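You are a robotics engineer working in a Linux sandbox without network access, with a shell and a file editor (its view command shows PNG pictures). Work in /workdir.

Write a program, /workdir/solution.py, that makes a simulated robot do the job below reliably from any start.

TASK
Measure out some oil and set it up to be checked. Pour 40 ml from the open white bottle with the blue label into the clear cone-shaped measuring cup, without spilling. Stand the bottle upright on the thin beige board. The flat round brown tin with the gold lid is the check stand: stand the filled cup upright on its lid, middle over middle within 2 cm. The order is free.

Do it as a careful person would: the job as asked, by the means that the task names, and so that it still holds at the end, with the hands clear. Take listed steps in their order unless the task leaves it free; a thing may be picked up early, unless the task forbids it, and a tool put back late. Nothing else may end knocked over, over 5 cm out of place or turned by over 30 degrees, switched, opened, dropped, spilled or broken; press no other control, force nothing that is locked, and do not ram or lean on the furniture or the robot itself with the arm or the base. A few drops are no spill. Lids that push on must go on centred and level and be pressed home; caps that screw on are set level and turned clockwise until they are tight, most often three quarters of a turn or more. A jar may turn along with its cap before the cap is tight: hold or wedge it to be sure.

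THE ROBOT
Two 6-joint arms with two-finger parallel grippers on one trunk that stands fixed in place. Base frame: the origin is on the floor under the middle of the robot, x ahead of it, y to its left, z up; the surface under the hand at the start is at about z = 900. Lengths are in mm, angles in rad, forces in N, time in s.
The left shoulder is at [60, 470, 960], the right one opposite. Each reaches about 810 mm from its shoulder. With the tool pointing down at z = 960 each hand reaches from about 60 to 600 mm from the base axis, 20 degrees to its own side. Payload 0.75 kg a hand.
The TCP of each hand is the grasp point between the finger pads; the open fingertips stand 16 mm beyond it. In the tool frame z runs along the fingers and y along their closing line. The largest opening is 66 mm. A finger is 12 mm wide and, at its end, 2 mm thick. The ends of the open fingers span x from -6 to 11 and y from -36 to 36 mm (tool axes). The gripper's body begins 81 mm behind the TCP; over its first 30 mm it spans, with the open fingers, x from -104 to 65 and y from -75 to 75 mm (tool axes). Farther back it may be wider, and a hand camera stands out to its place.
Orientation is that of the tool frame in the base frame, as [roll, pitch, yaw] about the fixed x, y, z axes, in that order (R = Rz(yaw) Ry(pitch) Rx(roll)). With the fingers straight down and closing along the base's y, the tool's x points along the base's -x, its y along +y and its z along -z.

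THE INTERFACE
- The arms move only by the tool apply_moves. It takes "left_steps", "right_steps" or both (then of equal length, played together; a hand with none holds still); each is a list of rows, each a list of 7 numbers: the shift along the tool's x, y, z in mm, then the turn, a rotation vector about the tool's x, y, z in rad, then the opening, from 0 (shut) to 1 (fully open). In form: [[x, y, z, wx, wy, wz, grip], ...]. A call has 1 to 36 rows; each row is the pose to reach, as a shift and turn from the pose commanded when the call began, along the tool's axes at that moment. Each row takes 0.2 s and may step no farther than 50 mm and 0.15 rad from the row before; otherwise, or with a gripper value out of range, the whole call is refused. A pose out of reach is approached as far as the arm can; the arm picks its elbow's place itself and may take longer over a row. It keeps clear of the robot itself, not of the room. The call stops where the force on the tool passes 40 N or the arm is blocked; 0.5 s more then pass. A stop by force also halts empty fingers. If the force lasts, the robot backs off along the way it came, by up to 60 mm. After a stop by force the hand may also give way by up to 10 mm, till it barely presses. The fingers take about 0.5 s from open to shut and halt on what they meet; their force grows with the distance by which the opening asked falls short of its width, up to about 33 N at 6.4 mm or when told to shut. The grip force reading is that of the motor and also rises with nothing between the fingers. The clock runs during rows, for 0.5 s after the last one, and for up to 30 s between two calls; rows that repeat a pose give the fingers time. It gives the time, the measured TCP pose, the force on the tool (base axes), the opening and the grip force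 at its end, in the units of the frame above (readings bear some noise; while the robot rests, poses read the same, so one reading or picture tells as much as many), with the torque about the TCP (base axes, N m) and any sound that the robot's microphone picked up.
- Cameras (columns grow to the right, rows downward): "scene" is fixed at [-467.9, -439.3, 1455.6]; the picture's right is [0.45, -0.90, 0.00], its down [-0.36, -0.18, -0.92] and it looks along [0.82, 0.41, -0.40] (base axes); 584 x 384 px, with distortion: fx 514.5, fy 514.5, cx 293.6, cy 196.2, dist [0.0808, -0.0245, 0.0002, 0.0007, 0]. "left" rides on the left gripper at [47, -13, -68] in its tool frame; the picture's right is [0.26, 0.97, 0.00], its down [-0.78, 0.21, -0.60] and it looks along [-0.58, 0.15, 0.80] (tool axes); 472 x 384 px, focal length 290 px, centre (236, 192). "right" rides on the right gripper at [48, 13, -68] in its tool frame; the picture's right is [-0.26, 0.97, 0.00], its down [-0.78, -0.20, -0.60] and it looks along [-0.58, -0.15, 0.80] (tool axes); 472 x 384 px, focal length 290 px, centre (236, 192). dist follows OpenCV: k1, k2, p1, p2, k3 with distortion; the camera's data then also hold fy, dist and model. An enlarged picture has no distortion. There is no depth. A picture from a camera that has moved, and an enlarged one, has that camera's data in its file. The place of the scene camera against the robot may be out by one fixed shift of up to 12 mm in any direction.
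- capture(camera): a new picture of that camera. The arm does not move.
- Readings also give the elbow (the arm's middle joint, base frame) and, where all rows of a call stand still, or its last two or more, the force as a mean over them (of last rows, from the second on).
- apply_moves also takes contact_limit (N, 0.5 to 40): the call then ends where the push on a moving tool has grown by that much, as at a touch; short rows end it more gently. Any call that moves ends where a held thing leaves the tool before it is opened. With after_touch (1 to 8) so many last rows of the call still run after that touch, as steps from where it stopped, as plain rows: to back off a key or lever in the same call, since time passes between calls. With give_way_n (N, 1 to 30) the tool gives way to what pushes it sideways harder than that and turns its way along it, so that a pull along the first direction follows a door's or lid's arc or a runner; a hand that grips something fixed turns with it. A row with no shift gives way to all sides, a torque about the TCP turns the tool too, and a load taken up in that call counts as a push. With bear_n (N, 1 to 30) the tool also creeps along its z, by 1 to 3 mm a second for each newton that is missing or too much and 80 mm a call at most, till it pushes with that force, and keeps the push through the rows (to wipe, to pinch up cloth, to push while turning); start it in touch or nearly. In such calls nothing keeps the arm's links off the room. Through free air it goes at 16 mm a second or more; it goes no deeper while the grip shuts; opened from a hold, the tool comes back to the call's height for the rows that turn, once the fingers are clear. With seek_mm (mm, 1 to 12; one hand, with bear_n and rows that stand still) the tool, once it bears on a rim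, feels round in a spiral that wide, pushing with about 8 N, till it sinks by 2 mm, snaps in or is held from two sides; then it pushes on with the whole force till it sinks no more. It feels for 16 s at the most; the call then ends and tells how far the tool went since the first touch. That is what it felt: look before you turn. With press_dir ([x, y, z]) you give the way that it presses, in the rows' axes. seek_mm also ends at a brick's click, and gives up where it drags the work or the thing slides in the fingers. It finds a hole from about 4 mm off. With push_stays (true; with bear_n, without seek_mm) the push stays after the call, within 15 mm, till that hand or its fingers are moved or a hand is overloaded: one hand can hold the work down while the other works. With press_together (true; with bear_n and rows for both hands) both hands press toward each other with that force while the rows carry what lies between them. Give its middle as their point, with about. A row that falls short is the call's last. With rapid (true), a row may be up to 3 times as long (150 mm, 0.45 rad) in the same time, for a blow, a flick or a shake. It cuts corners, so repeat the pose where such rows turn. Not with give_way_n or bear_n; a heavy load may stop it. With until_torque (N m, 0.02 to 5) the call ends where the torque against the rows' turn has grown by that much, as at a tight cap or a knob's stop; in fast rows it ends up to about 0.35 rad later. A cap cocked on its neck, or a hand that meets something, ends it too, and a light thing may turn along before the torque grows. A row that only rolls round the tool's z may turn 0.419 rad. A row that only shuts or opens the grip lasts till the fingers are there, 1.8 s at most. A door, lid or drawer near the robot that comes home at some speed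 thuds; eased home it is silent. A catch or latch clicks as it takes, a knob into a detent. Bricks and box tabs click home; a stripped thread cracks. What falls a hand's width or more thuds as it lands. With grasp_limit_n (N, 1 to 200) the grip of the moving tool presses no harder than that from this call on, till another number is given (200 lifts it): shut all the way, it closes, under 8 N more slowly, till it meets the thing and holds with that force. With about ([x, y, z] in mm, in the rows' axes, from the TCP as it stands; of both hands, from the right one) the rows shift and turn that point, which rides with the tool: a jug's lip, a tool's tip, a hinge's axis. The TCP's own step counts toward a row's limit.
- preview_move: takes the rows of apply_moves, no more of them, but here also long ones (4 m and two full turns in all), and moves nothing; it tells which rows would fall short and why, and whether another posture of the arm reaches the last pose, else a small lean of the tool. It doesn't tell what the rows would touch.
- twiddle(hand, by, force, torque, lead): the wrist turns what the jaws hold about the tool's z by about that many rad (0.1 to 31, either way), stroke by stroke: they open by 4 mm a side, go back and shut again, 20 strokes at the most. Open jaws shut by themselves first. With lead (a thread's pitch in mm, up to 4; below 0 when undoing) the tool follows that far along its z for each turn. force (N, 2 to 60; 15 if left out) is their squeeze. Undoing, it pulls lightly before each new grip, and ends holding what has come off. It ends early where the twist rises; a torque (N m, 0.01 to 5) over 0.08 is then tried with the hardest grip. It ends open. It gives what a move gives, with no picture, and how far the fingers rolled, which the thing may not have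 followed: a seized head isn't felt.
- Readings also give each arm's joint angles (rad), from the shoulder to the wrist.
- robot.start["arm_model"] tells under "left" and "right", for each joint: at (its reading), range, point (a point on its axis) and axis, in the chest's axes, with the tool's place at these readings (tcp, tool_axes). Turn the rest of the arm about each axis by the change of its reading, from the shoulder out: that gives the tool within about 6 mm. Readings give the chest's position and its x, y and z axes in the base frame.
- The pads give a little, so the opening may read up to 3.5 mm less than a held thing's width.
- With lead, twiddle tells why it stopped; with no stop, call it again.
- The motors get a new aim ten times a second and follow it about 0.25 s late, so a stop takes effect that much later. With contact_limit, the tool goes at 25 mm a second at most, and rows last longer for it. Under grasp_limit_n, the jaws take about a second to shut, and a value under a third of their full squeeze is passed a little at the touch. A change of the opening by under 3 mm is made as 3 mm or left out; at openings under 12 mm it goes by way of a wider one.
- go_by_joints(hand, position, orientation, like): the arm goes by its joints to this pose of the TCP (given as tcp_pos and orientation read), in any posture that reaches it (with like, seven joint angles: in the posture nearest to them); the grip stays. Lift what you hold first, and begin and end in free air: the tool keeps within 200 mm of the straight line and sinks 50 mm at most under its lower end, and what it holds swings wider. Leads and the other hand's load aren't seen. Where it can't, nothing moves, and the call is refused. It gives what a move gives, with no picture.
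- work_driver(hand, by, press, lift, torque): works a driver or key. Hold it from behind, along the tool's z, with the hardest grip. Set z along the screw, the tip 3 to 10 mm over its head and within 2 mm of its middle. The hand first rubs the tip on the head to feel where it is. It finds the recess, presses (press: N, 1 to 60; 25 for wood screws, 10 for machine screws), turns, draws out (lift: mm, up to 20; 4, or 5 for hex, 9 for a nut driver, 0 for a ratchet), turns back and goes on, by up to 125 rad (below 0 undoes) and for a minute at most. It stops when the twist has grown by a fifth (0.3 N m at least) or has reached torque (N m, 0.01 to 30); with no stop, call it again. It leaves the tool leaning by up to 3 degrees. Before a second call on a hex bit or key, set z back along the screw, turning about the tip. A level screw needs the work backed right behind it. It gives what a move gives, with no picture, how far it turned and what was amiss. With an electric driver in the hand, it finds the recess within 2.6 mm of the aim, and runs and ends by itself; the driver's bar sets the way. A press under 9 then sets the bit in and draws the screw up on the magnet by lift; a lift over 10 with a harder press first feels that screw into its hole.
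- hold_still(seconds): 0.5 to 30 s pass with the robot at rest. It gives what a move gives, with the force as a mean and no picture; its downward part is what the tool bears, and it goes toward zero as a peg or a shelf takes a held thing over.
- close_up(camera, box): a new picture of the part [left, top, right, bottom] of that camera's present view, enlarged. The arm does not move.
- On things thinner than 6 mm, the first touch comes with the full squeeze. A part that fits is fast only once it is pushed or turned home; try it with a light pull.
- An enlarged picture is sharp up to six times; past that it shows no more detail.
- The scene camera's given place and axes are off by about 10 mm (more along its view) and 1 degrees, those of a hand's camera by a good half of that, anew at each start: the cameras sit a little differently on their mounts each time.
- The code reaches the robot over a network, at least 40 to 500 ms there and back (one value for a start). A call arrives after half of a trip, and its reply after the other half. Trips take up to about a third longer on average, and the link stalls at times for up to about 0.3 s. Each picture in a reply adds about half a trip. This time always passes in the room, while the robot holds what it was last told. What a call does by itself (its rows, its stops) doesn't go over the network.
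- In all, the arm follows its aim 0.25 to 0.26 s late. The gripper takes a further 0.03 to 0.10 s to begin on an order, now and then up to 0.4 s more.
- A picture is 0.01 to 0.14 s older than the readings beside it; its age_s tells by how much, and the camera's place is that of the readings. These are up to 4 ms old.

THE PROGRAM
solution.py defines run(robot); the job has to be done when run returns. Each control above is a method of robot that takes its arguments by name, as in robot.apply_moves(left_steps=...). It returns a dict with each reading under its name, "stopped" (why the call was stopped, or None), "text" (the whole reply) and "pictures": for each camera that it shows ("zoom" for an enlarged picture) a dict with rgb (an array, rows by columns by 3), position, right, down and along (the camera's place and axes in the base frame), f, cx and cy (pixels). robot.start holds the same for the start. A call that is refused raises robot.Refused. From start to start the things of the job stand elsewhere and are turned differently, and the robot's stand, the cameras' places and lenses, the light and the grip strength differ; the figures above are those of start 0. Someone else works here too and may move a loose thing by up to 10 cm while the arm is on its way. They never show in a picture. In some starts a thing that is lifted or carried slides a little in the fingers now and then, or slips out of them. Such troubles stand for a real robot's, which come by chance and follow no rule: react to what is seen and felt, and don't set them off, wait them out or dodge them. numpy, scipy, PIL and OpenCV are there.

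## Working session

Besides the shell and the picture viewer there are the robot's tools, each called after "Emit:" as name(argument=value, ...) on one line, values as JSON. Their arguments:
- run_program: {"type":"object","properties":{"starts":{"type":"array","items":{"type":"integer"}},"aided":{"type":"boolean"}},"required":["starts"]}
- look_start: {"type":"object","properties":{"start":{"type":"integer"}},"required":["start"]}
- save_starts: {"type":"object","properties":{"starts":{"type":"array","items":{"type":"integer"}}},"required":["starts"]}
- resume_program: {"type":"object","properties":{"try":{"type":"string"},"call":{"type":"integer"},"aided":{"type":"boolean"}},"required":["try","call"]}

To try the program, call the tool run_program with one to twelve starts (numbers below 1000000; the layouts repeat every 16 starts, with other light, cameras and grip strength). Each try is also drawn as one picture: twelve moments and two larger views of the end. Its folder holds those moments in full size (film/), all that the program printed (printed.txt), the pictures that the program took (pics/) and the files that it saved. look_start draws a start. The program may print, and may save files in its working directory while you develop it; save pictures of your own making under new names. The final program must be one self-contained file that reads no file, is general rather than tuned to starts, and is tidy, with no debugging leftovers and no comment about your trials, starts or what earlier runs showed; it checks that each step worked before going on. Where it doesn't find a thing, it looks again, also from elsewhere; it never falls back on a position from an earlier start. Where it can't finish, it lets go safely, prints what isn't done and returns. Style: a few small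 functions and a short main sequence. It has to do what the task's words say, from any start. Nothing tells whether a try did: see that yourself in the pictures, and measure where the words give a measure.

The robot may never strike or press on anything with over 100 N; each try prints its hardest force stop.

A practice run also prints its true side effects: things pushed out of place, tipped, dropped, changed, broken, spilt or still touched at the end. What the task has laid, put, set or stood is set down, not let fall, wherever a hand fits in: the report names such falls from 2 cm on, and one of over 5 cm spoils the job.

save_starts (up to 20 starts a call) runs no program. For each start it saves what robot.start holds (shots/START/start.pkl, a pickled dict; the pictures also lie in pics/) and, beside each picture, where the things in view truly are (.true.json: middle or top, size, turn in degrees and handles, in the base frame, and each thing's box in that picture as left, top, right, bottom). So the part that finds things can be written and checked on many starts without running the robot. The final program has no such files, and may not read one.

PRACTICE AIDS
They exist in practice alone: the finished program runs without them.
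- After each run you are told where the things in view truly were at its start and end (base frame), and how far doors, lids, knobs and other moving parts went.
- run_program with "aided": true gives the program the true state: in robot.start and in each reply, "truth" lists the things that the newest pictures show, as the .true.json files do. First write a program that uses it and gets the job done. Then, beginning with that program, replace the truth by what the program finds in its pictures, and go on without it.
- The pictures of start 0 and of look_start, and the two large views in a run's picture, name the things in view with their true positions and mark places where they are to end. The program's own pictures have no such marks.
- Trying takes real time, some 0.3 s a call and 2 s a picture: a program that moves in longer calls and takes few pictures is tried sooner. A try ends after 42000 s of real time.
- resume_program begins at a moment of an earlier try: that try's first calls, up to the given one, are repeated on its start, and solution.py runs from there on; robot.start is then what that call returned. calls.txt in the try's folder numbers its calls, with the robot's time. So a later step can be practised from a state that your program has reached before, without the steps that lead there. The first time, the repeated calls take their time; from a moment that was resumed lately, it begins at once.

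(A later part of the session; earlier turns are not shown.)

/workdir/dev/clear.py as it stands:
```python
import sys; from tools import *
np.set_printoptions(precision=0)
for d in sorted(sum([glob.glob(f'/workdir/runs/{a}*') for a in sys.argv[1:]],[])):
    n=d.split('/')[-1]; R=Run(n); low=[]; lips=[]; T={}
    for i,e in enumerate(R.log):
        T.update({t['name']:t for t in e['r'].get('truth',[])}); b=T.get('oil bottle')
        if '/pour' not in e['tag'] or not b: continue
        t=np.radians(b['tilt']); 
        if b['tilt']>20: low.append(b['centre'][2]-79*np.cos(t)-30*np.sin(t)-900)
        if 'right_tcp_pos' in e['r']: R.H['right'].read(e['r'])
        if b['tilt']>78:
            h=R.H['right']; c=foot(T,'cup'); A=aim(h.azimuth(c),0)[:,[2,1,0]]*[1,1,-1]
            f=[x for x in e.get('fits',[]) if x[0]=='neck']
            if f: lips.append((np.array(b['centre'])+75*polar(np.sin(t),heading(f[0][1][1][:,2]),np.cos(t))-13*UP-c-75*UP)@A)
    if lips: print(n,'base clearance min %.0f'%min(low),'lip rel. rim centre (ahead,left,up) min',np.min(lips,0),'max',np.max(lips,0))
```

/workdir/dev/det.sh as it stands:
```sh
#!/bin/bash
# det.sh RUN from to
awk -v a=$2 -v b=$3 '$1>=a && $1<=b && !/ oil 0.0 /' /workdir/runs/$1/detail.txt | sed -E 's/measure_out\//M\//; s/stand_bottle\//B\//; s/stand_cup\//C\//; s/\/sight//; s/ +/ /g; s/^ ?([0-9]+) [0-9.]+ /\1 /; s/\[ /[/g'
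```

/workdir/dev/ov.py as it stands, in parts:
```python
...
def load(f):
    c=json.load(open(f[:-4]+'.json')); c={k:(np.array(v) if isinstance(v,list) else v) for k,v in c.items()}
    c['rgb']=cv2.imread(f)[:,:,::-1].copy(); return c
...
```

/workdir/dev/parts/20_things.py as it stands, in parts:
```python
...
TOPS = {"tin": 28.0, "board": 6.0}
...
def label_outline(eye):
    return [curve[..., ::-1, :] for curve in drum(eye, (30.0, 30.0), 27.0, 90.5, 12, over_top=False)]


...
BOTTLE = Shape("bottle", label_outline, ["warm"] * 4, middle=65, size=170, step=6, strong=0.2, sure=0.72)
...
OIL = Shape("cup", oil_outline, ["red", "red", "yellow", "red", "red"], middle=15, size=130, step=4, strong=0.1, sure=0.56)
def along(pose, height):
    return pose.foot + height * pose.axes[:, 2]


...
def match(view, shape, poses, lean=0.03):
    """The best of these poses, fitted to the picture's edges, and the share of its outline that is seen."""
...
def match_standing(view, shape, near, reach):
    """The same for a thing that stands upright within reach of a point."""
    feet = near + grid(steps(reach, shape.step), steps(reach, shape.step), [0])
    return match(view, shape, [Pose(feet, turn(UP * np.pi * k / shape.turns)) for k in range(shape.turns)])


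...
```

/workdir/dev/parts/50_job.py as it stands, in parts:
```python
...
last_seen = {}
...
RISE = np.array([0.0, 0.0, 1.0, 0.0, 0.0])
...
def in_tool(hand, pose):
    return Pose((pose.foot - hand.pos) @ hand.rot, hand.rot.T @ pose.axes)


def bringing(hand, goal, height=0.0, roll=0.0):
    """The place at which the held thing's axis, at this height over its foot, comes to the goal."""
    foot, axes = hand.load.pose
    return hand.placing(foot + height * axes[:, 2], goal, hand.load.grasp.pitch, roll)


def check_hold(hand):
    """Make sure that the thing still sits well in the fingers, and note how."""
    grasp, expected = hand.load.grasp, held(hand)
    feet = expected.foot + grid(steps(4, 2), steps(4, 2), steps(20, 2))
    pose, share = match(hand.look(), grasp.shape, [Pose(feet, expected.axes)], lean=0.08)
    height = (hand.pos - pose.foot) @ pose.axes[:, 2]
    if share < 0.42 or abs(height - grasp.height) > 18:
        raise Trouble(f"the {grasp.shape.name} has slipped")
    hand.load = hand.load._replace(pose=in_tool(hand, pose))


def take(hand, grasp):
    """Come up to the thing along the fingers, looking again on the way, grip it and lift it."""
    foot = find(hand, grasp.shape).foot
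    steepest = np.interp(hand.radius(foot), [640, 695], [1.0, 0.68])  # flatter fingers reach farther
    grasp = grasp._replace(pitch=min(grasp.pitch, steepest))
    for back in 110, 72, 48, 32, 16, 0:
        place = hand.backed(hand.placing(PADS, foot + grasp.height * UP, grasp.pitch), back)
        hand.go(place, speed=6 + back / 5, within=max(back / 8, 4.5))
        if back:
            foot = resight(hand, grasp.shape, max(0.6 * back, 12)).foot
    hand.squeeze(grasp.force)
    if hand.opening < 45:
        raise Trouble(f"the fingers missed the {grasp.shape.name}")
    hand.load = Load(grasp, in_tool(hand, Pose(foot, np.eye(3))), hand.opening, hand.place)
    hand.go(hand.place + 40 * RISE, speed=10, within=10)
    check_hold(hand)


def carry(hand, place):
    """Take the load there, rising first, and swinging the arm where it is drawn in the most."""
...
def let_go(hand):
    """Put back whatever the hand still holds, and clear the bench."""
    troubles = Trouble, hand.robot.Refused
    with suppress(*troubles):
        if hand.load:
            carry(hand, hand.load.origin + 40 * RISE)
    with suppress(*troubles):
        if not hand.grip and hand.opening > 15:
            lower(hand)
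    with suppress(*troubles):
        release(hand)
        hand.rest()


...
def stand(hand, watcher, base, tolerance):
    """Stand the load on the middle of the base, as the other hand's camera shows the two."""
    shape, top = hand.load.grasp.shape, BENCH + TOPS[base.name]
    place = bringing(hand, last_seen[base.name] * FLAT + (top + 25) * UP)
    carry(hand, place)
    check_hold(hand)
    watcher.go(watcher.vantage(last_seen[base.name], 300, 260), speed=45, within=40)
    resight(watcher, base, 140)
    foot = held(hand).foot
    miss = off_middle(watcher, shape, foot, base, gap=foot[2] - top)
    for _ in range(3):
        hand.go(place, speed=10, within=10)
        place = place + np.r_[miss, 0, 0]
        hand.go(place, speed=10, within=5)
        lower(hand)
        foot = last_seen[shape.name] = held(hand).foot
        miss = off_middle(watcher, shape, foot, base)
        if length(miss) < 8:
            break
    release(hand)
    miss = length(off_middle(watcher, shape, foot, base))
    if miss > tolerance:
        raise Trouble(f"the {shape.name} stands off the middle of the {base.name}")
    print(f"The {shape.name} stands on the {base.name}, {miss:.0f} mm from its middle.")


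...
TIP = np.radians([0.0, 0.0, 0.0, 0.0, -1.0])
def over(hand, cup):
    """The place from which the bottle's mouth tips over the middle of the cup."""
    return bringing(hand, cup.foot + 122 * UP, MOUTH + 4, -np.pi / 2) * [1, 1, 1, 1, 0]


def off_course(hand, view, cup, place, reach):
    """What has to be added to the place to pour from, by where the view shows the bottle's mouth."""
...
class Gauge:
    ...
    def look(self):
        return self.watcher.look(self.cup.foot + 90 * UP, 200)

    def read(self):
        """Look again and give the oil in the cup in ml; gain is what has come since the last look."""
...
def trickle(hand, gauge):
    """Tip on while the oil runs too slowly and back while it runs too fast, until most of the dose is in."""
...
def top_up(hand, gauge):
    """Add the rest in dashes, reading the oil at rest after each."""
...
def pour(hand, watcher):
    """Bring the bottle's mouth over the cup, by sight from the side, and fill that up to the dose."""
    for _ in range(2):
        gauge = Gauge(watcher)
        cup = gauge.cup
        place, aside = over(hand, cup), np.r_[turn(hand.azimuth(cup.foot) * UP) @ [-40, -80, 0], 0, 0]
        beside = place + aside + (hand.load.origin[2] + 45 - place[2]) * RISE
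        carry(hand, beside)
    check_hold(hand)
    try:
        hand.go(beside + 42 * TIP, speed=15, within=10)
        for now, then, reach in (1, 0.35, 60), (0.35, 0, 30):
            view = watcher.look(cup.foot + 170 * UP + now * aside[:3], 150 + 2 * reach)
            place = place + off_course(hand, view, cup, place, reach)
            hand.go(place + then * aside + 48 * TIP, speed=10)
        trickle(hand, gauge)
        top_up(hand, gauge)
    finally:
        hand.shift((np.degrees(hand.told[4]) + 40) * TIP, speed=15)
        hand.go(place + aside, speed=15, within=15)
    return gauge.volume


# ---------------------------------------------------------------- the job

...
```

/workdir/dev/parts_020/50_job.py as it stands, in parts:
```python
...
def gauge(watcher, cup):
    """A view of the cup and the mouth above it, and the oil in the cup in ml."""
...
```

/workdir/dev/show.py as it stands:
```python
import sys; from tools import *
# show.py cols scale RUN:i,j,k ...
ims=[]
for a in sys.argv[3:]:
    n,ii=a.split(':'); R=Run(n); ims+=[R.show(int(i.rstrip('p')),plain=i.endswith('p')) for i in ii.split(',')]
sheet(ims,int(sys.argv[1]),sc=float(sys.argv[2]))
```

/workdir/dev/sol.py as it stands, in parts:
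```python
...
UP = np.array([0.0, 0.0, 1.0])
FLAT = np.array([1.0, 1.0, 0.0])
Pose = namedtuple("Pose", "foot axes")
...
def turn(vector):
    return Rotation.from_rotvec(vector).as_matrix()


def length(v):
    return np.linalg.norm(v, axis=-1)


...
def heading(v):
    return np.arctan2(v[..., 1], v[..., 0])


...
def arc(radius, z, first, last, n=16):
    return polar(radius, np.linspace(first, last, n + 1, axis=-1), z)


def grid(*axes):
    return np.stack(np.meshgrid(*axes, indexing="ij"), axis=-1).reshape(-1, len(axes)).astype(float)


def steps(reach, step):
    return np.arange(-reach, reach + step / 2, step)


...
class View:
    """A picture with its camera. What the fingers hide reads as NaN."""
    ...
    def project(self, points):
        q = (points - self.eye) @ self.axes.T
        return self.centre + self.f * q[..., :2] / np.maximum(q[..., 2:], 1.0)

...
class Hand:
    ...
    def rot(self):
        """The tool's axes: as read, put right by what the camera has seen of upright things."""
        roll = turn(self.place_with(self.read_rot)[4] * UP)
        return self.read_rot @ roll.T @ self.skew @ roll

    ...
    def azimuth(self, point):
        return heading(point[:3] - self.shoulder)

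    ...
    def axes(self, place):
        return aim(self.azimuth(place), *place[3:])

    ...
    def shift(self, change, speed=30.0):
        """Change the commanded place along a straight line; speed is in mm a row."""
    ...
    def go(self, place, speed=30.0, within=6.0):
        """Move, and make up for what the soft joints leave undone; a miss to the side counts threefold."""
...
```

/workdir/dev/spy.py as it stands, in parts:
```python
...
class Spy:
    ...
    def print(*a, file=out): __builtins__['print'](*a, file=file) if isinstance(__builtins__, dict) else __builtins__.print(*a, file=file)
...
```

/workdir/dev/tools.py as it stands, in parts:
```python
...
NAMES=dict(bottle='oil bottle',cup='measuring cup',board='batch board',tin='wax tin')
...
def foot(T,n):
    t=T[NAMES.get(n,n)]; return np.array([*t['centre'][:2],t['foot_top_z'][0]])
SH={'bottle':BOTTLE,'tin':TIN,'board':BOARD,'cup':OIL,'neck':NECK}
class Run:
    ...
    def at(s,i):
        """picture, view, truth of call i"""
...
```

```bash
cd /workdir/dev; python - <<'E'
p='parts/50_job.py'; s=open(p).read()
s=s.replace('''    hand.load = hand.load._replace(pose=in_tool(hand, pose))
''','''    pose = in_tool(hand, pose)
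    upright = np.arcsin(-pose.axes[2, 2])
    if abs(upright - grasp.pitch) > 0.14:
        grasp = grasp._replace(pitch=max(upright, 0.1))
    hand.load = hand.load._replace(pose=pose, grasp=grasp)
''')
s=s.replace('''    """Make sure that the thing still sits well in the fingers, and note how."""''','''    """Make sure that the thing still sits well in the fingers. Note how, and the pitch that keeps it upright."""''')
s=s.replace("hand.opening, hand.place)\n","hand.opening, hand.pos)\n")
s=s.replace("carry(hand, hand.load.origin + 40 * RISE)","carry(hand, np.r_[hand.load.origin + 40 * UP, hand.load.grasp.pitch, 0])")
s=s.replace('''    place = bringing(hand, last_seen[base.name] * FLAT + (top + 25) * UP)
    carry(hand, place)
    check_hold(hand)
''','''    goal = last_seen[base.name] * FLAT + (top + 25) * UP
    carry(hand, bringing(hand, goal))
    check_hold(hand)
    place = bringing(hand, goal)
    hand.go(place, speed=10, within=10)
''')
a=s.index('        place, aside = over(hand, cup)'); b=s.index('    return gauge.volume\n\n\n# ---')
s=s[:a]+'''        place = over(hand, cup)
        aside = np.r_[turn(hand.azimuth(cup.foot) * UP) @ [-40, -80, hand.load.origin[2] + 65 - place[2]], 0, 0]
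        beside = place + aside
        carry(hand, beside)
    check_hold(hand)
    try:
        hand.go(beside + 42 * TIP, speed=15, within=10)
        for now, then, reach in (1, 0.35, 60), (0.35, 0, 30):
            view = watcher.look(cup.foot + 165 * UP + now * aside[:3], 150 + 2 * reach)
            place = place + off_course(hand, view, cup, place, reach)
            hand.go(place + then * aside + 48 * TIP, speed=10)
        trickle(hand, gauge)
        top_up(hand, gauge)
    finally:
        hand.shift((np.degrees(hand.told[4]) + 40) * TIP + 35 * RISE, speed=15)
        hand.go(beside + 10 * RISE, speed=15, within=15)
'''+s[b:]
open(p,'w').write(s)
E
./build.sh dev/spy.py
cat > jumps.py <<'E'
import sys; from tools import *
for d in sorted(sum([glob.glob(f'/workdir/runs/{a}*') for a in sys.argv[1:]],[])):
    n=d.split('/')[-1]
    try: log=pickle.load(open(d+'/log.pkl','rb'))
    except Exception: continue
    last={}; grip={'left':1,'right':1}; out=[]
    for i,e in enumerate(log):
        was=dict(grip)
        for h in grip:
            if h+'_steps' in e['kw']: grip[h]=e['kw'][h+'_steps'][-1][6]
        for k,h in ('oil bottle','right'),('measuring cup','left'):
            if not grip[h] or not was[h]: last.pop(k,None)
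        for t in e['r'].get('truth',[]):
            k=t['name']
            if k not in('oil bottle','measuring cup','batch board','wax tin','lid','hinge tray','bored door panel'): continue
            c=np.array(t['centre'])
            if k in last and length(c-last[k][1])>4: out.append(f"{k} {last[k][0]}-{i} {e['tag'][-25:]} {c-last[k][1]}")
            last[k]=i,c
    if out: print(n,*out[:6],sep='\n   ')
E
python jumps.py 016 017 018 019 02
```

```text
016_start0
   oil bottle 196-197 d_bottle/stand/release/go [-6. -3.  0.]
017_start1
   oil bottle 28-29 measure_out/take/go [0. 5. 1.]
   oil bottle 29-30 measure_out/take/go [ 3.  3. -1.]
017_start2
   measuring cup 307-308 stand_cup/take/go [4. 2. 0.]
   measuring cup 360-361 tand_cup/stand/release/go [-4.  2.  0.]
   wax tin 360-361 tand_cup/stand/release/go [-4.  1.  0.]
   measuring cup 383-384 stand_cup/take/go [ 3. -3.  0.]
   measuring cup 385-386 stand_cup/take/go [ 18. -11.   0.]
019_start1
   oil bottle 27-28 measure_out/take/go [5. 3. 0.]
   measuring cup 42-43 measure_out/pour/go [-4.  9.  0.]
020_start13
   oil bottle 25-26 measure_out/take/go [8. 2. 0.]
021_start0
   measuring cup 298-299 stand_cup/take/go [ 16. -16.   0.]
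   wax tin 298-299 stand_cup/take/go [ 22. -16.   0.]
   measuring cup 305-306 let_go/release/go [-4.  4.  0.]
   wax tin 305-306 let_go/release/go [-7.  5.  0.]
022_start10
   oil bottle 150-151 measure_out/find/go [-5. 12.  2.]
   oil bottle 154-155 let_go/go [  4. -11.  -2.]
024_start12
   oil bottle 156-157 let_go/release/go [ 20. -54. -44.]
024_start14
   hinge tray 186-187 and_bottle/stand/carry/go [ -5. -18.   0.]
```

Emit:
run_program(starts=[12,14,58,49,50,51], aided=true)

```text
start 12: the program ran to its end; ended at 571 s after 474 calls; force stops 0; side effects: none; picture: runs/025_start12/film.png
truly, at the start (base frame, mm): oil bottle middle [408.0, -151.0, 979.0], turned 15.0 degrees; measuring cup middle [438.0, 68.0, 938.0], turned -122.0 degrees; batch board middle [409.0, -374.0, 903.0], turned -116.0 degrees; wax tin middle [316.0, 42.0, 914.0], turned 91.0 degrees; lid middle [300.0, -130.0, 908.0], turned -90.0 degrees; hinge arm middle [547.0, -329.0, 940.0], turned to -0.0 degrees (shut 0.0, open 100.0); door panel middle [644.0, 328.0, 963.0], turned -90.0 degrees; door panel middle [644.0, 331.0, 945.0], turned -91.0 degrees; door panel middle [645.0, 337.0, 927.0], turned -89.0 degrees
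truly, at the end (base frame, mm): oil bottle middle [410.0, -358.0, 985.0], turned -30.0 degrees; measuring cup middle [295.0, 71.0, 966.0], turned -150.0 degrees; batch board middle [409.0, -374.0, 903.0], turned -116.0 degrees; wax tin middle [294.0, 77.0, 914.0], turned 75.0 degrees; lid middle [300.0, -130.0, 908.0], turned -90.0 degrees; hinge arm middle [547.0, -329.0, 940.0], turned to -0.0 degrees (shut 0.0, open 100.0)
truly, parts that move: hinge arm turns from 0 (shut) to 100 (open) degrees: -0 at the start, -0 to -0 on the way, -0 at the end; hinge arm turns from 0 (shut) to 100 (open) degrees: -0 at the start, -0 to -0 on the way, -0 at the end; hinge arm turns from 0 (shut) to 100 (open) degrees: -0 at the start, -0 to -0 on the way, -0 at the end; drill head slides from 0 (shut) to 192 (open) mm: -0 at the start, -0 to -0 on the way, -0 at the end; third depth wheel turns from 0 (shut) to 180 (open) degrees: 180 at the start, 180 to 180 on the way, 180 at the end; hinge arm turns from 0 (shut) to 100 (open) degrees: -0 at the start, -0 to -0 on the way, -0 at the end; second cup bit turns from 0 (shut) to 360 (open) degrees: 0 at the start, 0 to 0 on the way, 0 at the end; second boring head slides from 0 (shut) to 192 (open) mm: -0 at the start, -0 to -0 on the way, -0 at the end
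35 Trouble: the bottle has slipped.
180 Trouble: the cup is no longer where it was.
361 The cup holds 39 ml.
390 The bottle stands on the board, 9 mm from its middle.
474 The cup stands on the tin, 6 mm from its middle.

start 14: the program ran to its end; ended at 481 s after 414 calls; force stops 0; side effects: none; picture: runs/025_start14/film.png
truly, at the start (base frame, mm): oil bottle middle [467.0, -180.0, 979.0], turned 122.0 degrees; measuring cup middle [448.0, -17.0, 938.0], turned 164.0 degrees; batch board middle [438.0, -296.0, 903.0], turned -179.0 degrees; wax tin middle [336.0, 191.0, 914.0], turned -123.0 degrees; lid middle [300.0, -30.0, 908.0], turned -90.0 degrees; hinge arm middle [547.0, -229.0, 940.0], turned to -0.0 degrees (shut 0.0, open 100.0); door panel middle [644.0, 428.0, 963.0], turned -90.0 degrees; door panel middle [644.0, 431.0, 945.0], turned -91.0 degrees; hinge arm middle [547.0, -311.0, 940.0], turned to -0.0 degrees (shut 0.0, open 100.0); cup hinge middle [565.0, -228.0, 910.0], turned -88.0 degrees; door panel middle [645.0, 437.0, 927.0], turned -89.0 degrees; door panel middle [645.0, 440.0, 909.0], turned -90.0 degrees
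truly, at the end (base frame, mm): oil bottle middle [430.0, -291.0, 985.0], turned 101.0 degrees; measuring cup middle [337.0, 190.0, 966.0], turned 170.0 degrees; batch board middle [438.0, -296.0, 903.0], turned -179.0 degrees; wax tin middle [336.0, 191.0, 914.0], turned -123.0 degrees; lid middle [300.0, -30.0, 908.0], turned -90.0 degrees; hinge arm middle [547.0, -229.0, 940.0], turned to -0.0 degrees (shut 0.0, open 100.0); door panel middle [644.0, 428.0, 963.0], turned -90.0 degrees
truly, parts that move: hinge arm turns from 0 (shut) to 100 (open) degrees: -0 at the start, -0 to -0 on the way, -0 at the end; hinge arm turns from 0 (shut) to 100 (open) degrees: -0 at the start, -0 to -0 on the way, -0 at the end; hinge arm turns from 0 (shut) to 100 (open) degrees: -0 at the start, -0 to -0 on the way, -0 at the end; hinge arm turns from 0 (shut) to 100 (open) degrees: -0 at the start, -0 to -0 on the way, -0 at the end; emergency stop button slides from 0 (shut) to 12 (open) mm: 0 at the start, 0 to 0 on the way, 0 at the end; hinge arm turns from 0 (shut) to 100 (open) degrees: -0 at the start, -0 to -0 on the way, -0 at the end; hinge arm turns from 0 (shut) to 100 (open) degrees: -0 at the start, -0 to -0 on the way, -0 at the end; gauge needle turns from 0 (shut) to 270 (open) degrees: 162 at the start, 162 to 162 on the way, 162 at the end
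34 Trouble: the bottle has slipped.
212 The cup holds 44 ml.
282 Trouble: the bottle stands off the middle of the board.
360 The bottle stands on the board, 5 mm from its middle.
414 The cup stands on the tin, 2 mm from its middle.

start 58: the program ran to its end; ended at 331 s after 344 calls; force stops 0; side effects: none; picture: runs/025_start58/film.png
truly, at the start (base frame, mm): oil bottle middle [516.0, -141.0, 979.0], turned -49.0 degrees; measuring cup middle [451.0, -30.0, 938.0], turned 138.0 degrees; batch board middle [439.0, -374.0, 903.0], turned -167.0 degrees; wax tin middle [405.0, 119.0, 914.0], turned 173.0 degrees; lid middle [350.0, -130.0, 908.0], turned -90.0 degrees; hinge arm middle [597.0, -329.0, 940.0], turned to -0.0 degrees (shut 0.0, open 100.0); cup hinge middle [615.0, -328.0, 910.0], turned -88.0 degrees; hinge arm middle [597.0, -411.0, 940.0], turned to -0.0 degrees (shut 0.0, open 100.0)
truly, at the end (base frame, mm): oil bottle middle [427.0, -370.0, 985.0], turned -41.0 degrees; measuring cup middle [409.0, 115.0, 966.0], turned 139.0 degrees; batch board middle [439.0, -374.0, 903.0], turned -167.0 degrees; wax tin middle [405.0, 119.0, 914.0], turned 173.0 degrees; lid middle [350.0, -130.0, 908.0], turned -90.0 degrees; door panel middle [694.0, 328.0, 963.0], turned -90.0 degrees; door panel middle [694.0, 331.0, 945.0], turned -91.0 degrees; door panel middle [695.0, 337.0, 927.0], turned -89.0 degrees; hinge arm middle [597.0, -329.0, 940.0], turned to -0.0 degrees (shut 0.0, open 100.0)
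truly, parts that move: hinge arm turns from 0 (shut) to 100 (open) degrees: -0 at the start, -0 to -0 on the way, -0 at the end; hinge arm turns from 0 (shut) to 100 (open) degrees: -0 at the start, -0 to -0 on the way, -0 at the end; hinge arm turns from 0 (shut) to 100 (open) degrees: -0 at the start, -0 to -0 on the way, -0 at the end; hinge arm turns from 0 (shut) to 100 (open) degrees: -0 at the start, -0 to -0 on the way, -0 at the end; hinge arm turns from 0 (shut) to 100 (open) degrees: -0 at the start, -0 to -0 on the way, -0 at the end; hinge arm turns from 0 (shut) to 100 (open) degrees: -0 at the start, -0 to -0 on the way, -0 at the end; air valve lever turns from 0 (shut) to 90 (open) degrees: 90 at the start, 90 to 90 on the way, 90 at the end; emergency stop button slides from 0 (shut) to 12 (open) mm: 0 at the start, 0 to 0 on the way, 0 at the end
35 Trouble: the bottle has slipped.
229 The cup holds 40 ml.
292 The bottle stands on the board, 9 mm from its middle.
344 The cup stands on the tin, 6 mm from its middle.

start 49: the program ran to its end; ended at 482 s after 370 calls; force stops 0; side effects: none; picture: runs/025_start49/film.png
truly, at the start (base frame, mm): oil bottle middle [428.0, -139.0, 979.0], turned -135.0 degrees; measuring cup middle [393.0, -36.0, 938.0], turned -120.0 degrees; batch board middle [332.0, -409.0, 903.0], turned 63.0 degrees; wax tin middle [365.0, 156.0, 914.0], turned -15.0 degrees; lid middle [300.0, -130.0, 908.0], turned -90.0 degrees; hinge arm middle [547.0, -329.0, 940.0], turned to -0.0 degrees (shut 0.0, open 100.0); hinge arm middle [547.0, -411.0, 940.0], turned to -0.0 degrees (shut 0.0, open 100.0); cup hinge middle [565.0, -328.0, 910.0], turned -88.0 degrees; door panel middle [644.0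, 328.0, 963.0], turned -90.0 degrees; hinge arm middle [625.0, -329.0, 940.0], turned to -0.0 degrees (shut 0.0, open 100.0); door panel middle [644.0, 331.0, 945.0], turned -91.0 degrees; cup hinge middle [565.0, -412.0, 910.0], turned -93.0 degrees; door panel middle [645.0, 337.0, 927.0], turned -89.0 degrees
truly, at the end (base frame, mm): oil bottle middle [334.0, -398.0, 985.0], turned 174.0 degrees; measuring cup middle [363.0, 161.0, 966.0], turned -107.0 degrees; batch board middle [332.0, -409.0, 903.0], turned 63.0 degrees; wax tin middle [365.0, 156.0, 914.0], turned -15.0 degrees; lid middle [300.0, -130.0, 908.0], turned -90.0 degrees; door panel middle [644.0, 328.0, 963.0], turned -90.0 degrees; bored door panel middle [640.0, -65.0, 909.0], turned -89.0 degrees; door panel middle [644.0, 331.0, 945.0], turned -91.0 degrees; door panel middle [645.0, 337.0, 927.0], turned -89.0 degrees; hinge arm middle [547.0, -329.0, 940.0], turned to -0.0 degrees (shut 0.0, open 100.0); door panel middle [645.0, 340.0, 909.0], turned -90.0 degrees
truly, parts that move: hinge arm turns from 0 (shut) to 100 (open) degrees: -0 at the start, -0 to -0 on the way, -0 at the end; hinge arm turns from 0 (shut) to 100 (open) degrees: -0 at the start, -0 to -0 on the way, -0 at the end; hinge arm turns from 0 (shut) to 100 (open) degrees: -0 at the start, -0 to -0 on the way, -0 at the end; hinge arm turns from 0 (shut) to 100 (open) degrees: -0 at the start, -0 to -0 on the way, -0 at the end; hinge arm turns from 0 (shut) to 100 (open) degrees: -0 at the start, -0 to -0 on the way, -0 at the end; air valve lever turns from 0 (shut) to 90 (open) degrees: 90 at the start, 90 to 90 on the way, 90 at the end; emergency stop button slides from 0 (shut) to 12 (open) mm: 0 at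 the start, 0 to 0 on the way, 0 at the end; mains switch turns from 0 (shut) to 90 (open) degrees: 90 at the start, 90 to 90 on the way, 90 at the end
164 The cup holds 40 ml.
204 SHORT stand_bottle/stand/release/go ["right hand out of reach, approached as far as the arm can: row 6 (row 6: the arm can't take that pose from this posture; short by "]
204 Trouble: it found no way there; nothing moved.
217 SHORT stand_bottle/take/go ["right hand out of reach, approached as far as the arm can: row 9 (row 9: the arm would meet the robot's body; short by 4.0 mm and "]
288 SHORT stand_bottle/stand/release/go ["right hand out of reach, approached as far as the arm can: row 8 (row 8: the arm can't take that pose from this posture; short by "]
292 The bottle stands on the board, 6 mm from its middle.
369 The cup stands on the tin, 6 mm from its middle.

start 50: the program ran to its end; ended at 816 s after 760 calls; force stops 0; side effects: none; picture: runs/025_start50/film.png
truly, at the start (base frame, mm): oil bottle middle [389.0, -113.0, 979.0], turned -142.0 degrees; measuring cup middle [296.0, 20.0, 938.0], turned -26.0 degrees; batch board middle [404.0, -356.0, 903.0], turned 100.0 degrees; wax tin middle [417.0, 285.0, 914.0], turned 27.0 degrees; lid middle [300.0, -80.0, 908.0], turned -90.0 degrees; door panel middle [644.0, 378.0, 963.0], turned -90.0 degrees; hinge arm middle [547.0, -279.0, 940.0], turned to -0.0 degrees (shut 0.0, open 100.0); door panel middle [644.0, 381.0, 945.0], turned -91.0 degrees; door panel middle [645.0, 387.0, 927.0], turned -89.0 degrees; door panel middle [645.0, 390.0, 909.0], turned -90.0 degrees; cup hinge middle [565.0, -278.0, 910.0], turned -88.0 degrees; hinge arm middle [547.0, -361.0, 940.0], turned to -0.0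 degrees (shut 0.0, open 100.0)
truly, at the end (base frame, mm): oil bottle middle [402.0, -79.0, 979.0], turned -126.0 degrees; measuring cup middle [296.0, 20.0, 938.0], turned -26.0 degrees; batch board middle [403.0, -358.0, 903.0], turned 101.0 degrees; wax tin middle [417.0, 285.0, 914.0], turned 27.0 degrees; hinge arm middle [547.0, -361.0, 940.0], turned to -0.0 degrees (shut 0.0, open 100.0); cup hinge middle [565.0, -362.0, 910.0], turned -93.0 degrees; hinge arm middle [547.0, -279.0, 940.0], turned to -0.0 degrees (shut 0.0, open 100.0); door panel middle [644.0, 378.0, 963.0], turned -90.0 degrees; hinge arm middle [625.0, -362.0, 940.0], turned to -0.0 degrees (shut 0.0, open 100.0); cup hinge middle [565.0, -278.0, 910.0], turned -88.0 degrees; door panel middle [644.0, 381.0, 945.0], turned -91.0 degrees; door panel middle [645.0, 387.0, 927.0], turned -89.0 degrees; hinge arm middle [625.0, -279.0, 940.0], turned to -0.0 degrees (shut 0.0, open 100.0); door panel middle [645.0, 390.0, 909.0], turned -90.0 degrees; cup hinge middle [643.0, -362.0, 910.0], turned -90.0 degrees
truly, parts that move: hinge arm turns from 0 (shut) to 100 (open) degrees: -0 at the start, -0 to -0 on the way, -0 at the end; hinge arm turns from 0 (shut) to 100 (open) degrees: -0 at the start, -0 to -0 on the way, -0 at the end; hinge arm turns from 0 (shut) to 100 (open) degrees: -0 at the start, -0 to -0 on the way, -0 at the end; hinge arm turns from 0 (shut) to 100 (open) degrees: -0 at the start, -0 to -0 on the way, -0 at the end; hinge arm turns from 0 (shut) to 100 (open) degrees: -0 at the start, -0 to -0 on the way, -0 at the end; air valve lever turns from 0 (shut) to 90 (open) degrees: 90 at the start, 90 to 90 on the way, 90 at the end; pressure knob turns from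 0 (shut) to 180 (open) degrees: 120 at the start, 120 to 120 on the way, 120 at the end; gauge needle turns from 0 (shut) to 270 (open) degrees: 162 at the start, 162 to 162 on the way, 162 at the end
177 The cup holds 39 ml.
220 Trouble: the board is no longer where it was.
308 Trouble: the bottle is not to be seen over the board.
412 Trouble: the bottle is not to be seen over the board.
493 Trouble: the board is no longer where it was.
573 Trouble: the bottle is not to be seen over the board.
640 Trouble: the bottle is not to be seen over the board.
676 Trouble: the bottle is no longer where it was.
734 Trouble: the bottle is not to be seen over the board.
760 Not done: stand the bottle on the board.
760 Not done: stand the cup on the tin.

start 51: the program ran to its end; ended at 275 s after 294 calls; force stops 0; side effects: none; picture: runs/025_start51/film.png
truly, at the start (base frame, mm): oil bottle middle [468.0, -79.0, 979.0], turned 35.0 degrees; measuring cup middle [428.0, 58.0, 938.0], turned 98.0 degrees; batch board middle [304.0, -324.0, 903.0], turned -57.0 degrees; wax tin middle [306.0, 75.0, 914.0], turned 144.0 degrees; lid middle [300.0, -130.0, 908.0], turned -90.0 degrees; hinge arm middle [547.0, -329.0, 940.0], turned to -0.0 degrees (shut 0.0, open 100.0); door panel middle [644.0, 328.0, 963.0], turned -90.0 degrees; door panel middle [644.0, 331.0, 945.0], turned -91.0 degrees; door panel middle [645.0, 337.0, 927.0], turned -89.0 degrees
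truly, at the end (base frame, mm): oil bottle middle [299.0, -321.0, 985.0], turned 24.0 degrees; measuring cup middle [304.0, 81.0, 966.0], turned 91.0 degrees; batch board middle [304.0, -324.0, 903.0], turned -56.0 degrees; wax tin middle [306.0, 75.0, 914.0], turned 144.0 degrees; lid middle [300.0, -130.0, 908.0], turned -90.0 degrees; hinge arm middle [547.0, -329.0, 940.0], turned to -0.0 degrees (shut 0.0, open 100.0)
truly, parts that move: hinge arm turns from 0 (shut) to 100 (open) degrees: -0 at the start, -0 to -0 on the way, -0 at the end; hinge arm turns from 0 (shut) to 100 (open) degrees: -0 at the start, -0 to -0 on the way, -0 at the end; hinge arm turns from 0 (shut) to 100 (open) degrees: -0 at the start, -0 to -0 on the way, -0 at the end; hinge arm turns from 0 (shut) to 100 (open) degrees: -0 at the start, -0 to -0 on the way, -0 at the end; hinge arm turns from 0 (shut) to 100 (open) degrees: -0 at the start, -0 to -0 on the way, -0 at the end; hinge arm turns from 0 (shut) to 100 (open) degrees: -0 at the start, -0 to -0 on the way, -0 at the end; emergency stop button slides from 0 (shut) to 12 (open) mm: 0 at the start, 0 to 0 on the way, 0 at the end; air valve lever turns from 0 (shut) to 90 (open) degrees: 90 at the start, 90 to 90 on the way, 90 at the end
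174 The cup holds 39 ml.
221 The bottle stands on the board, 4 mm from its middle.
294 The cup stands on the tin, 6 mm from its middle.
```

```bash
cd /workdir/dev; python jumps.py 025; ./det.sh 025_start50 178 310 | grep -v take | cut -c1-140
```

```text
025_start12
   oil bottle 76-77 measure_out/take/go [8. 2. 0.]
   measuring cup 178-179 measure_out/pour [-3.  4. -3.]
   wax tin 445-446 stand_cup/stand/go [-6.  9.  0.]
   measuring cup 470-471 tand_cup/stand/release/go [-16.  27.   0.]
   wax tin 470-471 tand_cup/stand/release/go [-15.  28.   0.]
025_start49
   oil bottle 27-28 measure_out/take/go [5. 2. 0.]
025_start50
   oil bottle 361-362 stand_bottle/take/go [3. 3. 0.]
025_start58
   oil bottle 288-289 d_bottle/stand/release/go [-10.  -3.   0.]
180 B/stand/check_hold bottle 0.77 [402.4 -365. 936.6] err [2.4 15. -4.4] tilt 0.3
183 B/stand board 0.75 [375. -340.6 887.1] err [-29. 15.4 -12.9] tilt 7.2
184 B/stand/off_middle board 0.65 [392.1 -318.1 854.9] err [-11.9 37.9 -45.1] tilt 0.6
185 B/stand/off_middle bottle 0.84 [394.9 -353.4 868.7] err [-7.1 25.6 -62.3] tilt 11.0
185 MISS bottle [5.2 17.1] true [2. 23.] gap 22
201 B/stand/off_middle board 0.67 [395.1 -315.6 848.7] err [-8.9 40.4 -51.3] tilt 6.6
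202 B/stand/off_middle bottle 0.79 [410.6 -330.8 847.6] err [-3.4 30.2 -58.4] tilt 10.4
202 MISS bottle [-11.4 6.3] true [-10. 5.] gap 0
220 B/stand/off_middle board 0.48 [425.3 -311.1 832.1] err [21.3 44.9 -67.9] tilt 3.2
220 Trouble: the board is no longer where it was.
248 B/find board 1.00 [408.7 -362.6 894.1] err [4.7 -6.6 -5.9] tilt 0.6
250 B/find board 1.00 [405.9 -366.9 899.7] err [1.9 -10.9 -0.3] tilt 0.5
252 B/find board 0.85 [410.2 -364. 892.4] err [6.2 -8. -7.6] tilt 1.3
254 B/find board 1.00 [404.8 -367.1 901.2] err [0.8 -11.1 1.2] tilt 0.5
256 B/find board 1.00 [404.7 -364.4 895.1] err [0.7 -8.4 -4.9] tilt 0.2
286 B/stand/check_hold bottle 0.77 [397.8 -366.9 933.3] err [-0.2 14.1 -3.7] tilt 2.4
289 B/stand board 0.67 [396.2 -248.2 897.1] err [-7.8 107.8 -2.9] tilt 2.4
290 B/stand/off_middle board 0.54 [397.4 -250.3 896. ] err [-6.6 105.7 -4. ] tilt 1.7
291 B/stand/off_middle bottle 0.30 [373. -314.7 927.3] err [-34. 64.3 -7.7] tilt 5.0
291 MISS bottle [23.4 66.3] true [-3. 23.] gap 24
307 B/stand/off_middle board 0.56 [394.9 -243.3 903.7] err [-9.1 112.7 3.7] tilt 2.2
308 B/stand/off_middle bottle 0.23 [412.5 -312. 909.5] err [-24.5 -3. 3.5] tilt 2.6
308 Trouble: the bottle is not to be seen over the board.
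```

```bash
cd /workdir/dev; python show.py 3 0.75 025_start50:183,184,185,201,220,289
```

```text
(no output)
```

View /workdir/dev/v.png

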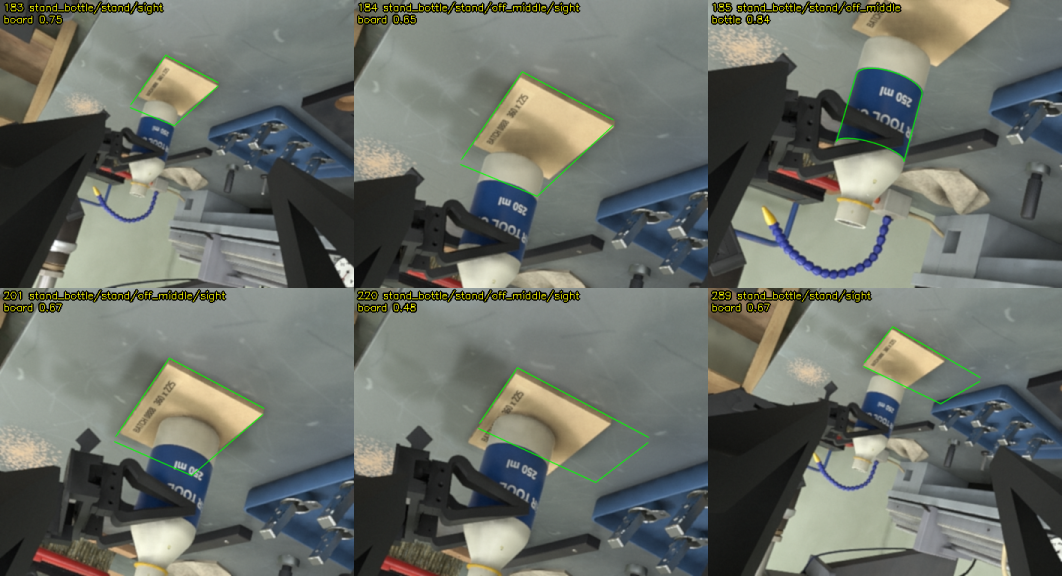

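```bash
cd /workdir/dev; cat > missall.py <<'E'
from tools import *
out=[]
def pack(R,i):
    pic,v,T=R.at(i); h=R.hand
    return (pic,v.eye,v.axes,[h.pos+q@h.rot.T for q in h.fingers if h.grip==1],h.balance),T
for d in sorted(glob.glob('/workdir/runs/02[01245]_start*')):
    n=d.split('/')[-1]; R=Run(n); known={}; first=None
    for i,e in enumerate(R.log):
        f=e.get('fits',[])
        if f and 'find' in e['tag'] and f[0][0] in('board','tin') and f[0][2]>.8: known[f[0][0]]=Pose(*f[0][1])
        if f and e['tag'].endswith('stand/sight'): first=i; skew=e['skew']
        if f and e['tag'].endswith('off_middle') and f[0][0] in('bottle','cup'):
            k=f[0][0]; b=R.log[i-1]['fits'][0][0]
            for j in first,i-1,i: R.log[j]['skew']=skew
            L,T=pack(R,i); B,_=pack(R,i-1); W,_=pack(R,first); hand=R.H['right' if k=='bottle' else 'left']
            t=foot(T,k); t[2]=T[NAMES[k]]['centre'][2]-(79 if k=='bottle' else 37.5)
            out.append(dict(run=n,i=i,k=k,b=b,L=L,B=B,W=W if i-first==2 else None,known=known[b],true=t,base=foot(T,b),tilt=T[NAMES[k]]['tilt']))
pickle.dump(out,open('missall.pkl','wb')); print(len(out))
E
python missall.py; cat > missvar.py <<'E'
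from tools import *
from multiprocessing import Pool
S=[d for d in pickle.load(open('missall.pkl','rb')) if d['tilt']<8]
def hull(view,pose,h):
    p=view.project(pose.foot+np.vstack([arc(33,z,0,2*np.pi,24) for z in(0,h)])@pose.axes.T)
    m=np.zeros(view.shown.shape,np.uint8); cv2.fillConvexPoly(m,cv2.convexHull(np.int32(p)),1); view.shown=view.shown&(m==0)
def lab(dz): return BOTTLE._replace(outline=lambda e:[c+dz*UP for c in label_outline(e)])
def f(d,mask,yaw,dz,lean=.03,seed=0):
    r=np.random.default_rng(d['i']+seed); sh=lab(dz) if d['k']=='bottle' else OIL; base=SH[d['b']]
    gap=d['true'][2]-900-TOPS[d['b']]; gap=gap+r.uniform(-5,5) if gap>4 else 0
    near=d['true']*FLAT+(900+TOPS[d['b']]+gap)*UP+r.uniform(-25,25,3)*FLAT
    v=View(*d['L']); p,s=match_standing(v,sh,near,60)
    out=[]
    for key,reach in (('W',140),('B',28)):
        if d[key] is None: out.append((np.nan,)*4); continue
        vb=View(*d[key]); at=d['base']+r.uniform(-10,10,3)*FLAT
        if mask: hull(vb,p,2*sh.middle)
        A=turn(heading(d['known'].axes[:,0])*UP)
        q,sb=match(vb,base,[Pose(at+grid(steps(reach,base.step),steps(reach,base.step),[0]),A)],lean) if yaw else match_standing(vb,base,at,reach)
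        mid=along(q,TOPS[d['b']]); ray=p.foot-v.eye
        miss=(mid-v.eye-ray*(mid[2]+gap-v.eye[2])/ray[2])*FLAT
        out.append((*(miss-(d['base']-d['true']))[:2],sb,s))
    return out
V={'old':(0,0,0),'yaw':(0,1,0),'mask':(1,0,0),'both':(1,1,0),'both+4':(1,1,4),'b4tight':(1,1,4,.005)}
def one(d): return [f(d,*a) for a in V.values()]
if __name__=='__main__':
    with Pool(2) as P: O=np.array(P.map(one,S))
    for k in 'bottle','cup':
        J=[j for j,d in enumerate(S) if d['k']==k]; print(k,len(J))
        for m,n in enumerate(V):
            for w,key in enumerate('WB'):
                o=O[J,m,w]; ok=np.isfinite(o[:,0]); o=o[ok]; e=length(o[:,:2]); JJ=np.array(J)[ok]
                print(' ',n,key,'bias',np.median(o[:,:2],0),'med %.1f p90 %.1f'%(np.median(e),np.percentile(e,90)),'share',np.percentile(o[:,2],[0,5,50]),'load',o[:,3].min().round(2),[(S[JJ[j]]['run'][1:3]+S[JJ[j]]['run'][9:],S[JJ[j]]['i'],int(e[j])) for j in np.argsort(-e)[:3]])
E
time python missvar.py
```

```text
180
bottle 105
  old W bias [-4.01  7.3 ] med 11.8 p90 173.1 share [0.56 0.6  0.83] load 0.16 [('2550', 291, 184), ('2550', 556, 183), ('2550', 717, 182)]
  old B bias [-3.31  6.2 ] med 9.3 p90 45.0 share [0.1  0.12 0.79] load 0.16 [('2550', 717, 123), ('2550', 291, 117), ('2550', 573, 105)]
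  yaw W bias [-5.02  8.04] med 11.8 p90 193.1 share [0.52 0.69 0.83] load 0.16 [('2550', 291, 213), ('2550', 556, 208), ('2550', 640, 197)]
  yaw B bias [-3.15  6.38] med 9.1 p90 58.4 share [0.1  0.17 0.79] load 0.16 [('2550', 734, 112), ('2550', 202, 92), ('229', 217, 92)]
  mask W bias [-4.95 10.57] med 11.9 p90 173.1 share [0.56 0.59 1.  ] load 0.16 [('2550', 291, 184), ('2550', 556, 183), ('2550', 717, 182)]
  mask B bias [-2.9   6.39] med 9.3 p90 42.4 share [0.   0.13 1.  ] load 0.16 [('2550', 717, 123), ('2550', 291, 117), ('2550', 573, 107)]
  both W bias [-5.23  9.87] med 11.8 p90 193.1 share [0.52 0.69 1.  ] load 0.16 [('2550', 291, 213), ('2550', 556, 208), ('2550', 640, 197)]
  both B bias [-3.15  6.77] med 9.1 p90 39.5 share [0.03 0.15 1.  ] load 0.16 [('2550', 556, 80), ('2550', 291, 71), ('2550', 734, 69)]
  both+4 W bias [-3.01  3.15] med 5.1 p90 190.9 share [0.52 0.69 1.  ] load 0.16 [('2550', 291, 211), ('2550', 556, 208), ('2550', 640, 197)]
  both+4 B bias [-0.73  0.95] med 2.7 p90 37.3 share [0.03 0.17 1.  ] load 0.16 [('2550', 556, 80), ('2550', 734, 74), ('2550', 573, 73)]
  b4tight W bias [-3.11  1.34] med 5.3 p90 189.3 share [0.56 0.58 0.98] load 0.16 [('2550', 556, 205), ('2550', 291, 202), ('2550', 717, 196)]
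  b4tight B bias [-0.74  0.42] med 3.0 p90 35.8 share [0.03 0.17 1.  ] load 0.16 [('2550', 556, 77), ('2550', 734, 77), ('2550', 573, 73)]
cup 70
  old W bias [0.77 3.18] med 4.5 p90 10.5 share [0.85 0.85 0.89] load 0.53 [('202', 268, 11), ('2512', 419, 10), ('2414', 268, 10)]
  old B bias [-0.07 -0.27] med 1.0 p90 5.6 share [0.54 0.65 0.78] load 0.49 [('2512', 419, 9), ('2414', 268, 9), ('2410', 332, 8)]
  yaw W bias [0.77 3.18] med 4.5 p90 10.5 share [0.85 0.85 0.89] load 0.53 [('202', 268, 11), ('2512', 419, 10), ('2414', 268, 10)]
  yaw B bias [-0.07 -0.27] med 1.0 p90 5.6 share [0.54 0.65 0.78] load 0.49 [('2512', 419, 9), ('2414', 268, 9), ('2410', 332, 8)]
  mask W bias [0.8  3.04] med 4.4 p90 10.7 share [0.89 0.94 1.  ] load 0.53 [('202', 268, 11), ('2512', 419, 10), ('2414', 268, 10)]
  mask B bias [-0.08 -0.35] med 1.0 p90 5.7 share [0.61 0.72 0.89] load 0.49 [('2512', 419, 9), ('2414', 268, 9), ('2410', 332, 8)]
  both W bias [0.8  3.04] med 4.4 p90 10.7 share [0.89 0.94 1.  ] load 0.53 [('202', 268, 11), ('2512', 419, 10), ('2414', 268, 10)]
  both B bias [-0.08 -0.34] med 1.0 p90 5.7 share [0.61 0.72 0.89] load 0.49 [('2512', 419, 9), ('2414', 268, 9), ('2410', 332, 8)]
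  both+4 W bias [0.8  3.04] med 4.4 p90 10.7 share [0.89 0.94 1.  ] load 0.53 [('202', 268, 11), ('2512', 419, 10), ('2414', 268, 10)]
  both+4 B bias [-0.08 -0.34] med 1.0 p90 5.7 share [0.61 0.72 0.89] load 0.49 [('2512', 419, 9), ('2414', 268, 9), ('2410', 332, 8)]
  b4tight W bias [0.8  3.19] med 4.5 p90 10.1 share [0.89 0.94 1.  ] load 0.53 [('202', 268, 11), ('2512', 419, 10), ('2414', 268, 9)]
  b4tight B bias [-0.03 -0.5 ] med 1.2 p90 5.7 share [0.61 0.71 0.87] load 0.49 [('2512', 419, 9), ('2414', 268, 9), ('2410', 332, 8)]
real	1m34.635s
user	3m6.476s
sys	0m0.395s
```

```bash
cd /workdir/dev; sed -i "s/if d\['tilt'\]<8\]/if d['tilt']<8 and d['k']=='bottle' and not(d['run']=='025_start50' and d['i']>221)]/; s/for k in 'bottle','cup':/for k in ['bottle']:/; s/argsort(-e)\[:3\]/argsort(-e)[:5]/; s/^V=.*/V={'old+4':(0,0,4),'mask+4':(1,0,4),'both+4':(1,1,4),'b4tight':(1,1,4,.005)}/" missvar.py; python missvar.py
```

```text
bottle 94
  old+4 W bias [-1.73 -1.77] med 4.7 p90 14.6 share [0.6  0.71 0.85] load 0.71 [('229', 183, 20), ('2550', 185, 18), ('220', 166, 15), ('2549', 239, 10), ('2549', 172, 10)]
  old+4 B bias [-0.8  0.4] med 2.6 p90 33.1 share [0.12 0.27 0.81] load 0.39 [('2549', 187, 94), ('203', 177, 41), ('2549', 202, 39), ('2550', 202, 36), ('229', 217, 36)]
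  mask+4 W bias [-2.08  0.49] med 4.7 p90 9.9 share [0.57 0.84 1.  ] load 0.71 [('2550', 185, 34), ('2549', 239, 10), ('2549', 172, 10), ('2013', 173, 8), ('229', 183, 7)]
  mask+4 B bias [-0.52  0.66] med 2.4 p90 30.6 share [0.29 0.35 1.  ] load 0.39 [('2550', 185, 50), ('2550', 202, 47), ('229', 183, 40), ('2410', 296, 34), ('2410', 245, 33)]
  both+4 W bias [-2.08  0.49] med 4.7 p90 8.6 share [0.82 0.97 1.  ] load 0.71 [('2549', 239, 10), ('2549', 172, 10), ('2013', 173, 8), ('229', 183, 7), ('215', 174, 7)]
  both+4 B bias [-0.75  0.8 ] med 2.4 p90 23.0 share [0.22 0.39 1.  ] load 0.39 [('2550', 202, 61), ('2549', 172, 61), ('2549', 202, 38), ('2549', 187, 36), ('229', 217, 35)]
  b4tight W bias [-2.09 -1.3 ] med 4.9 p90 9.9 share [0.82 0.85 1.  ] load 0.71 [('2549', 172, 10), ('229', 183, 10), ('2549', 239, 10), ('2013', 173, 8), ('2551', 183, 8)]
  b4tight B bias [-0.92  0.24] med 2.6 p90 24.5 share [0.23 0.4  1.  ] load 0.39 [('2550', 202, 62), ('2549', 172, 62), ('229', 217, 34), ('2549', 187, 34), ('229', 183, 33)]
```

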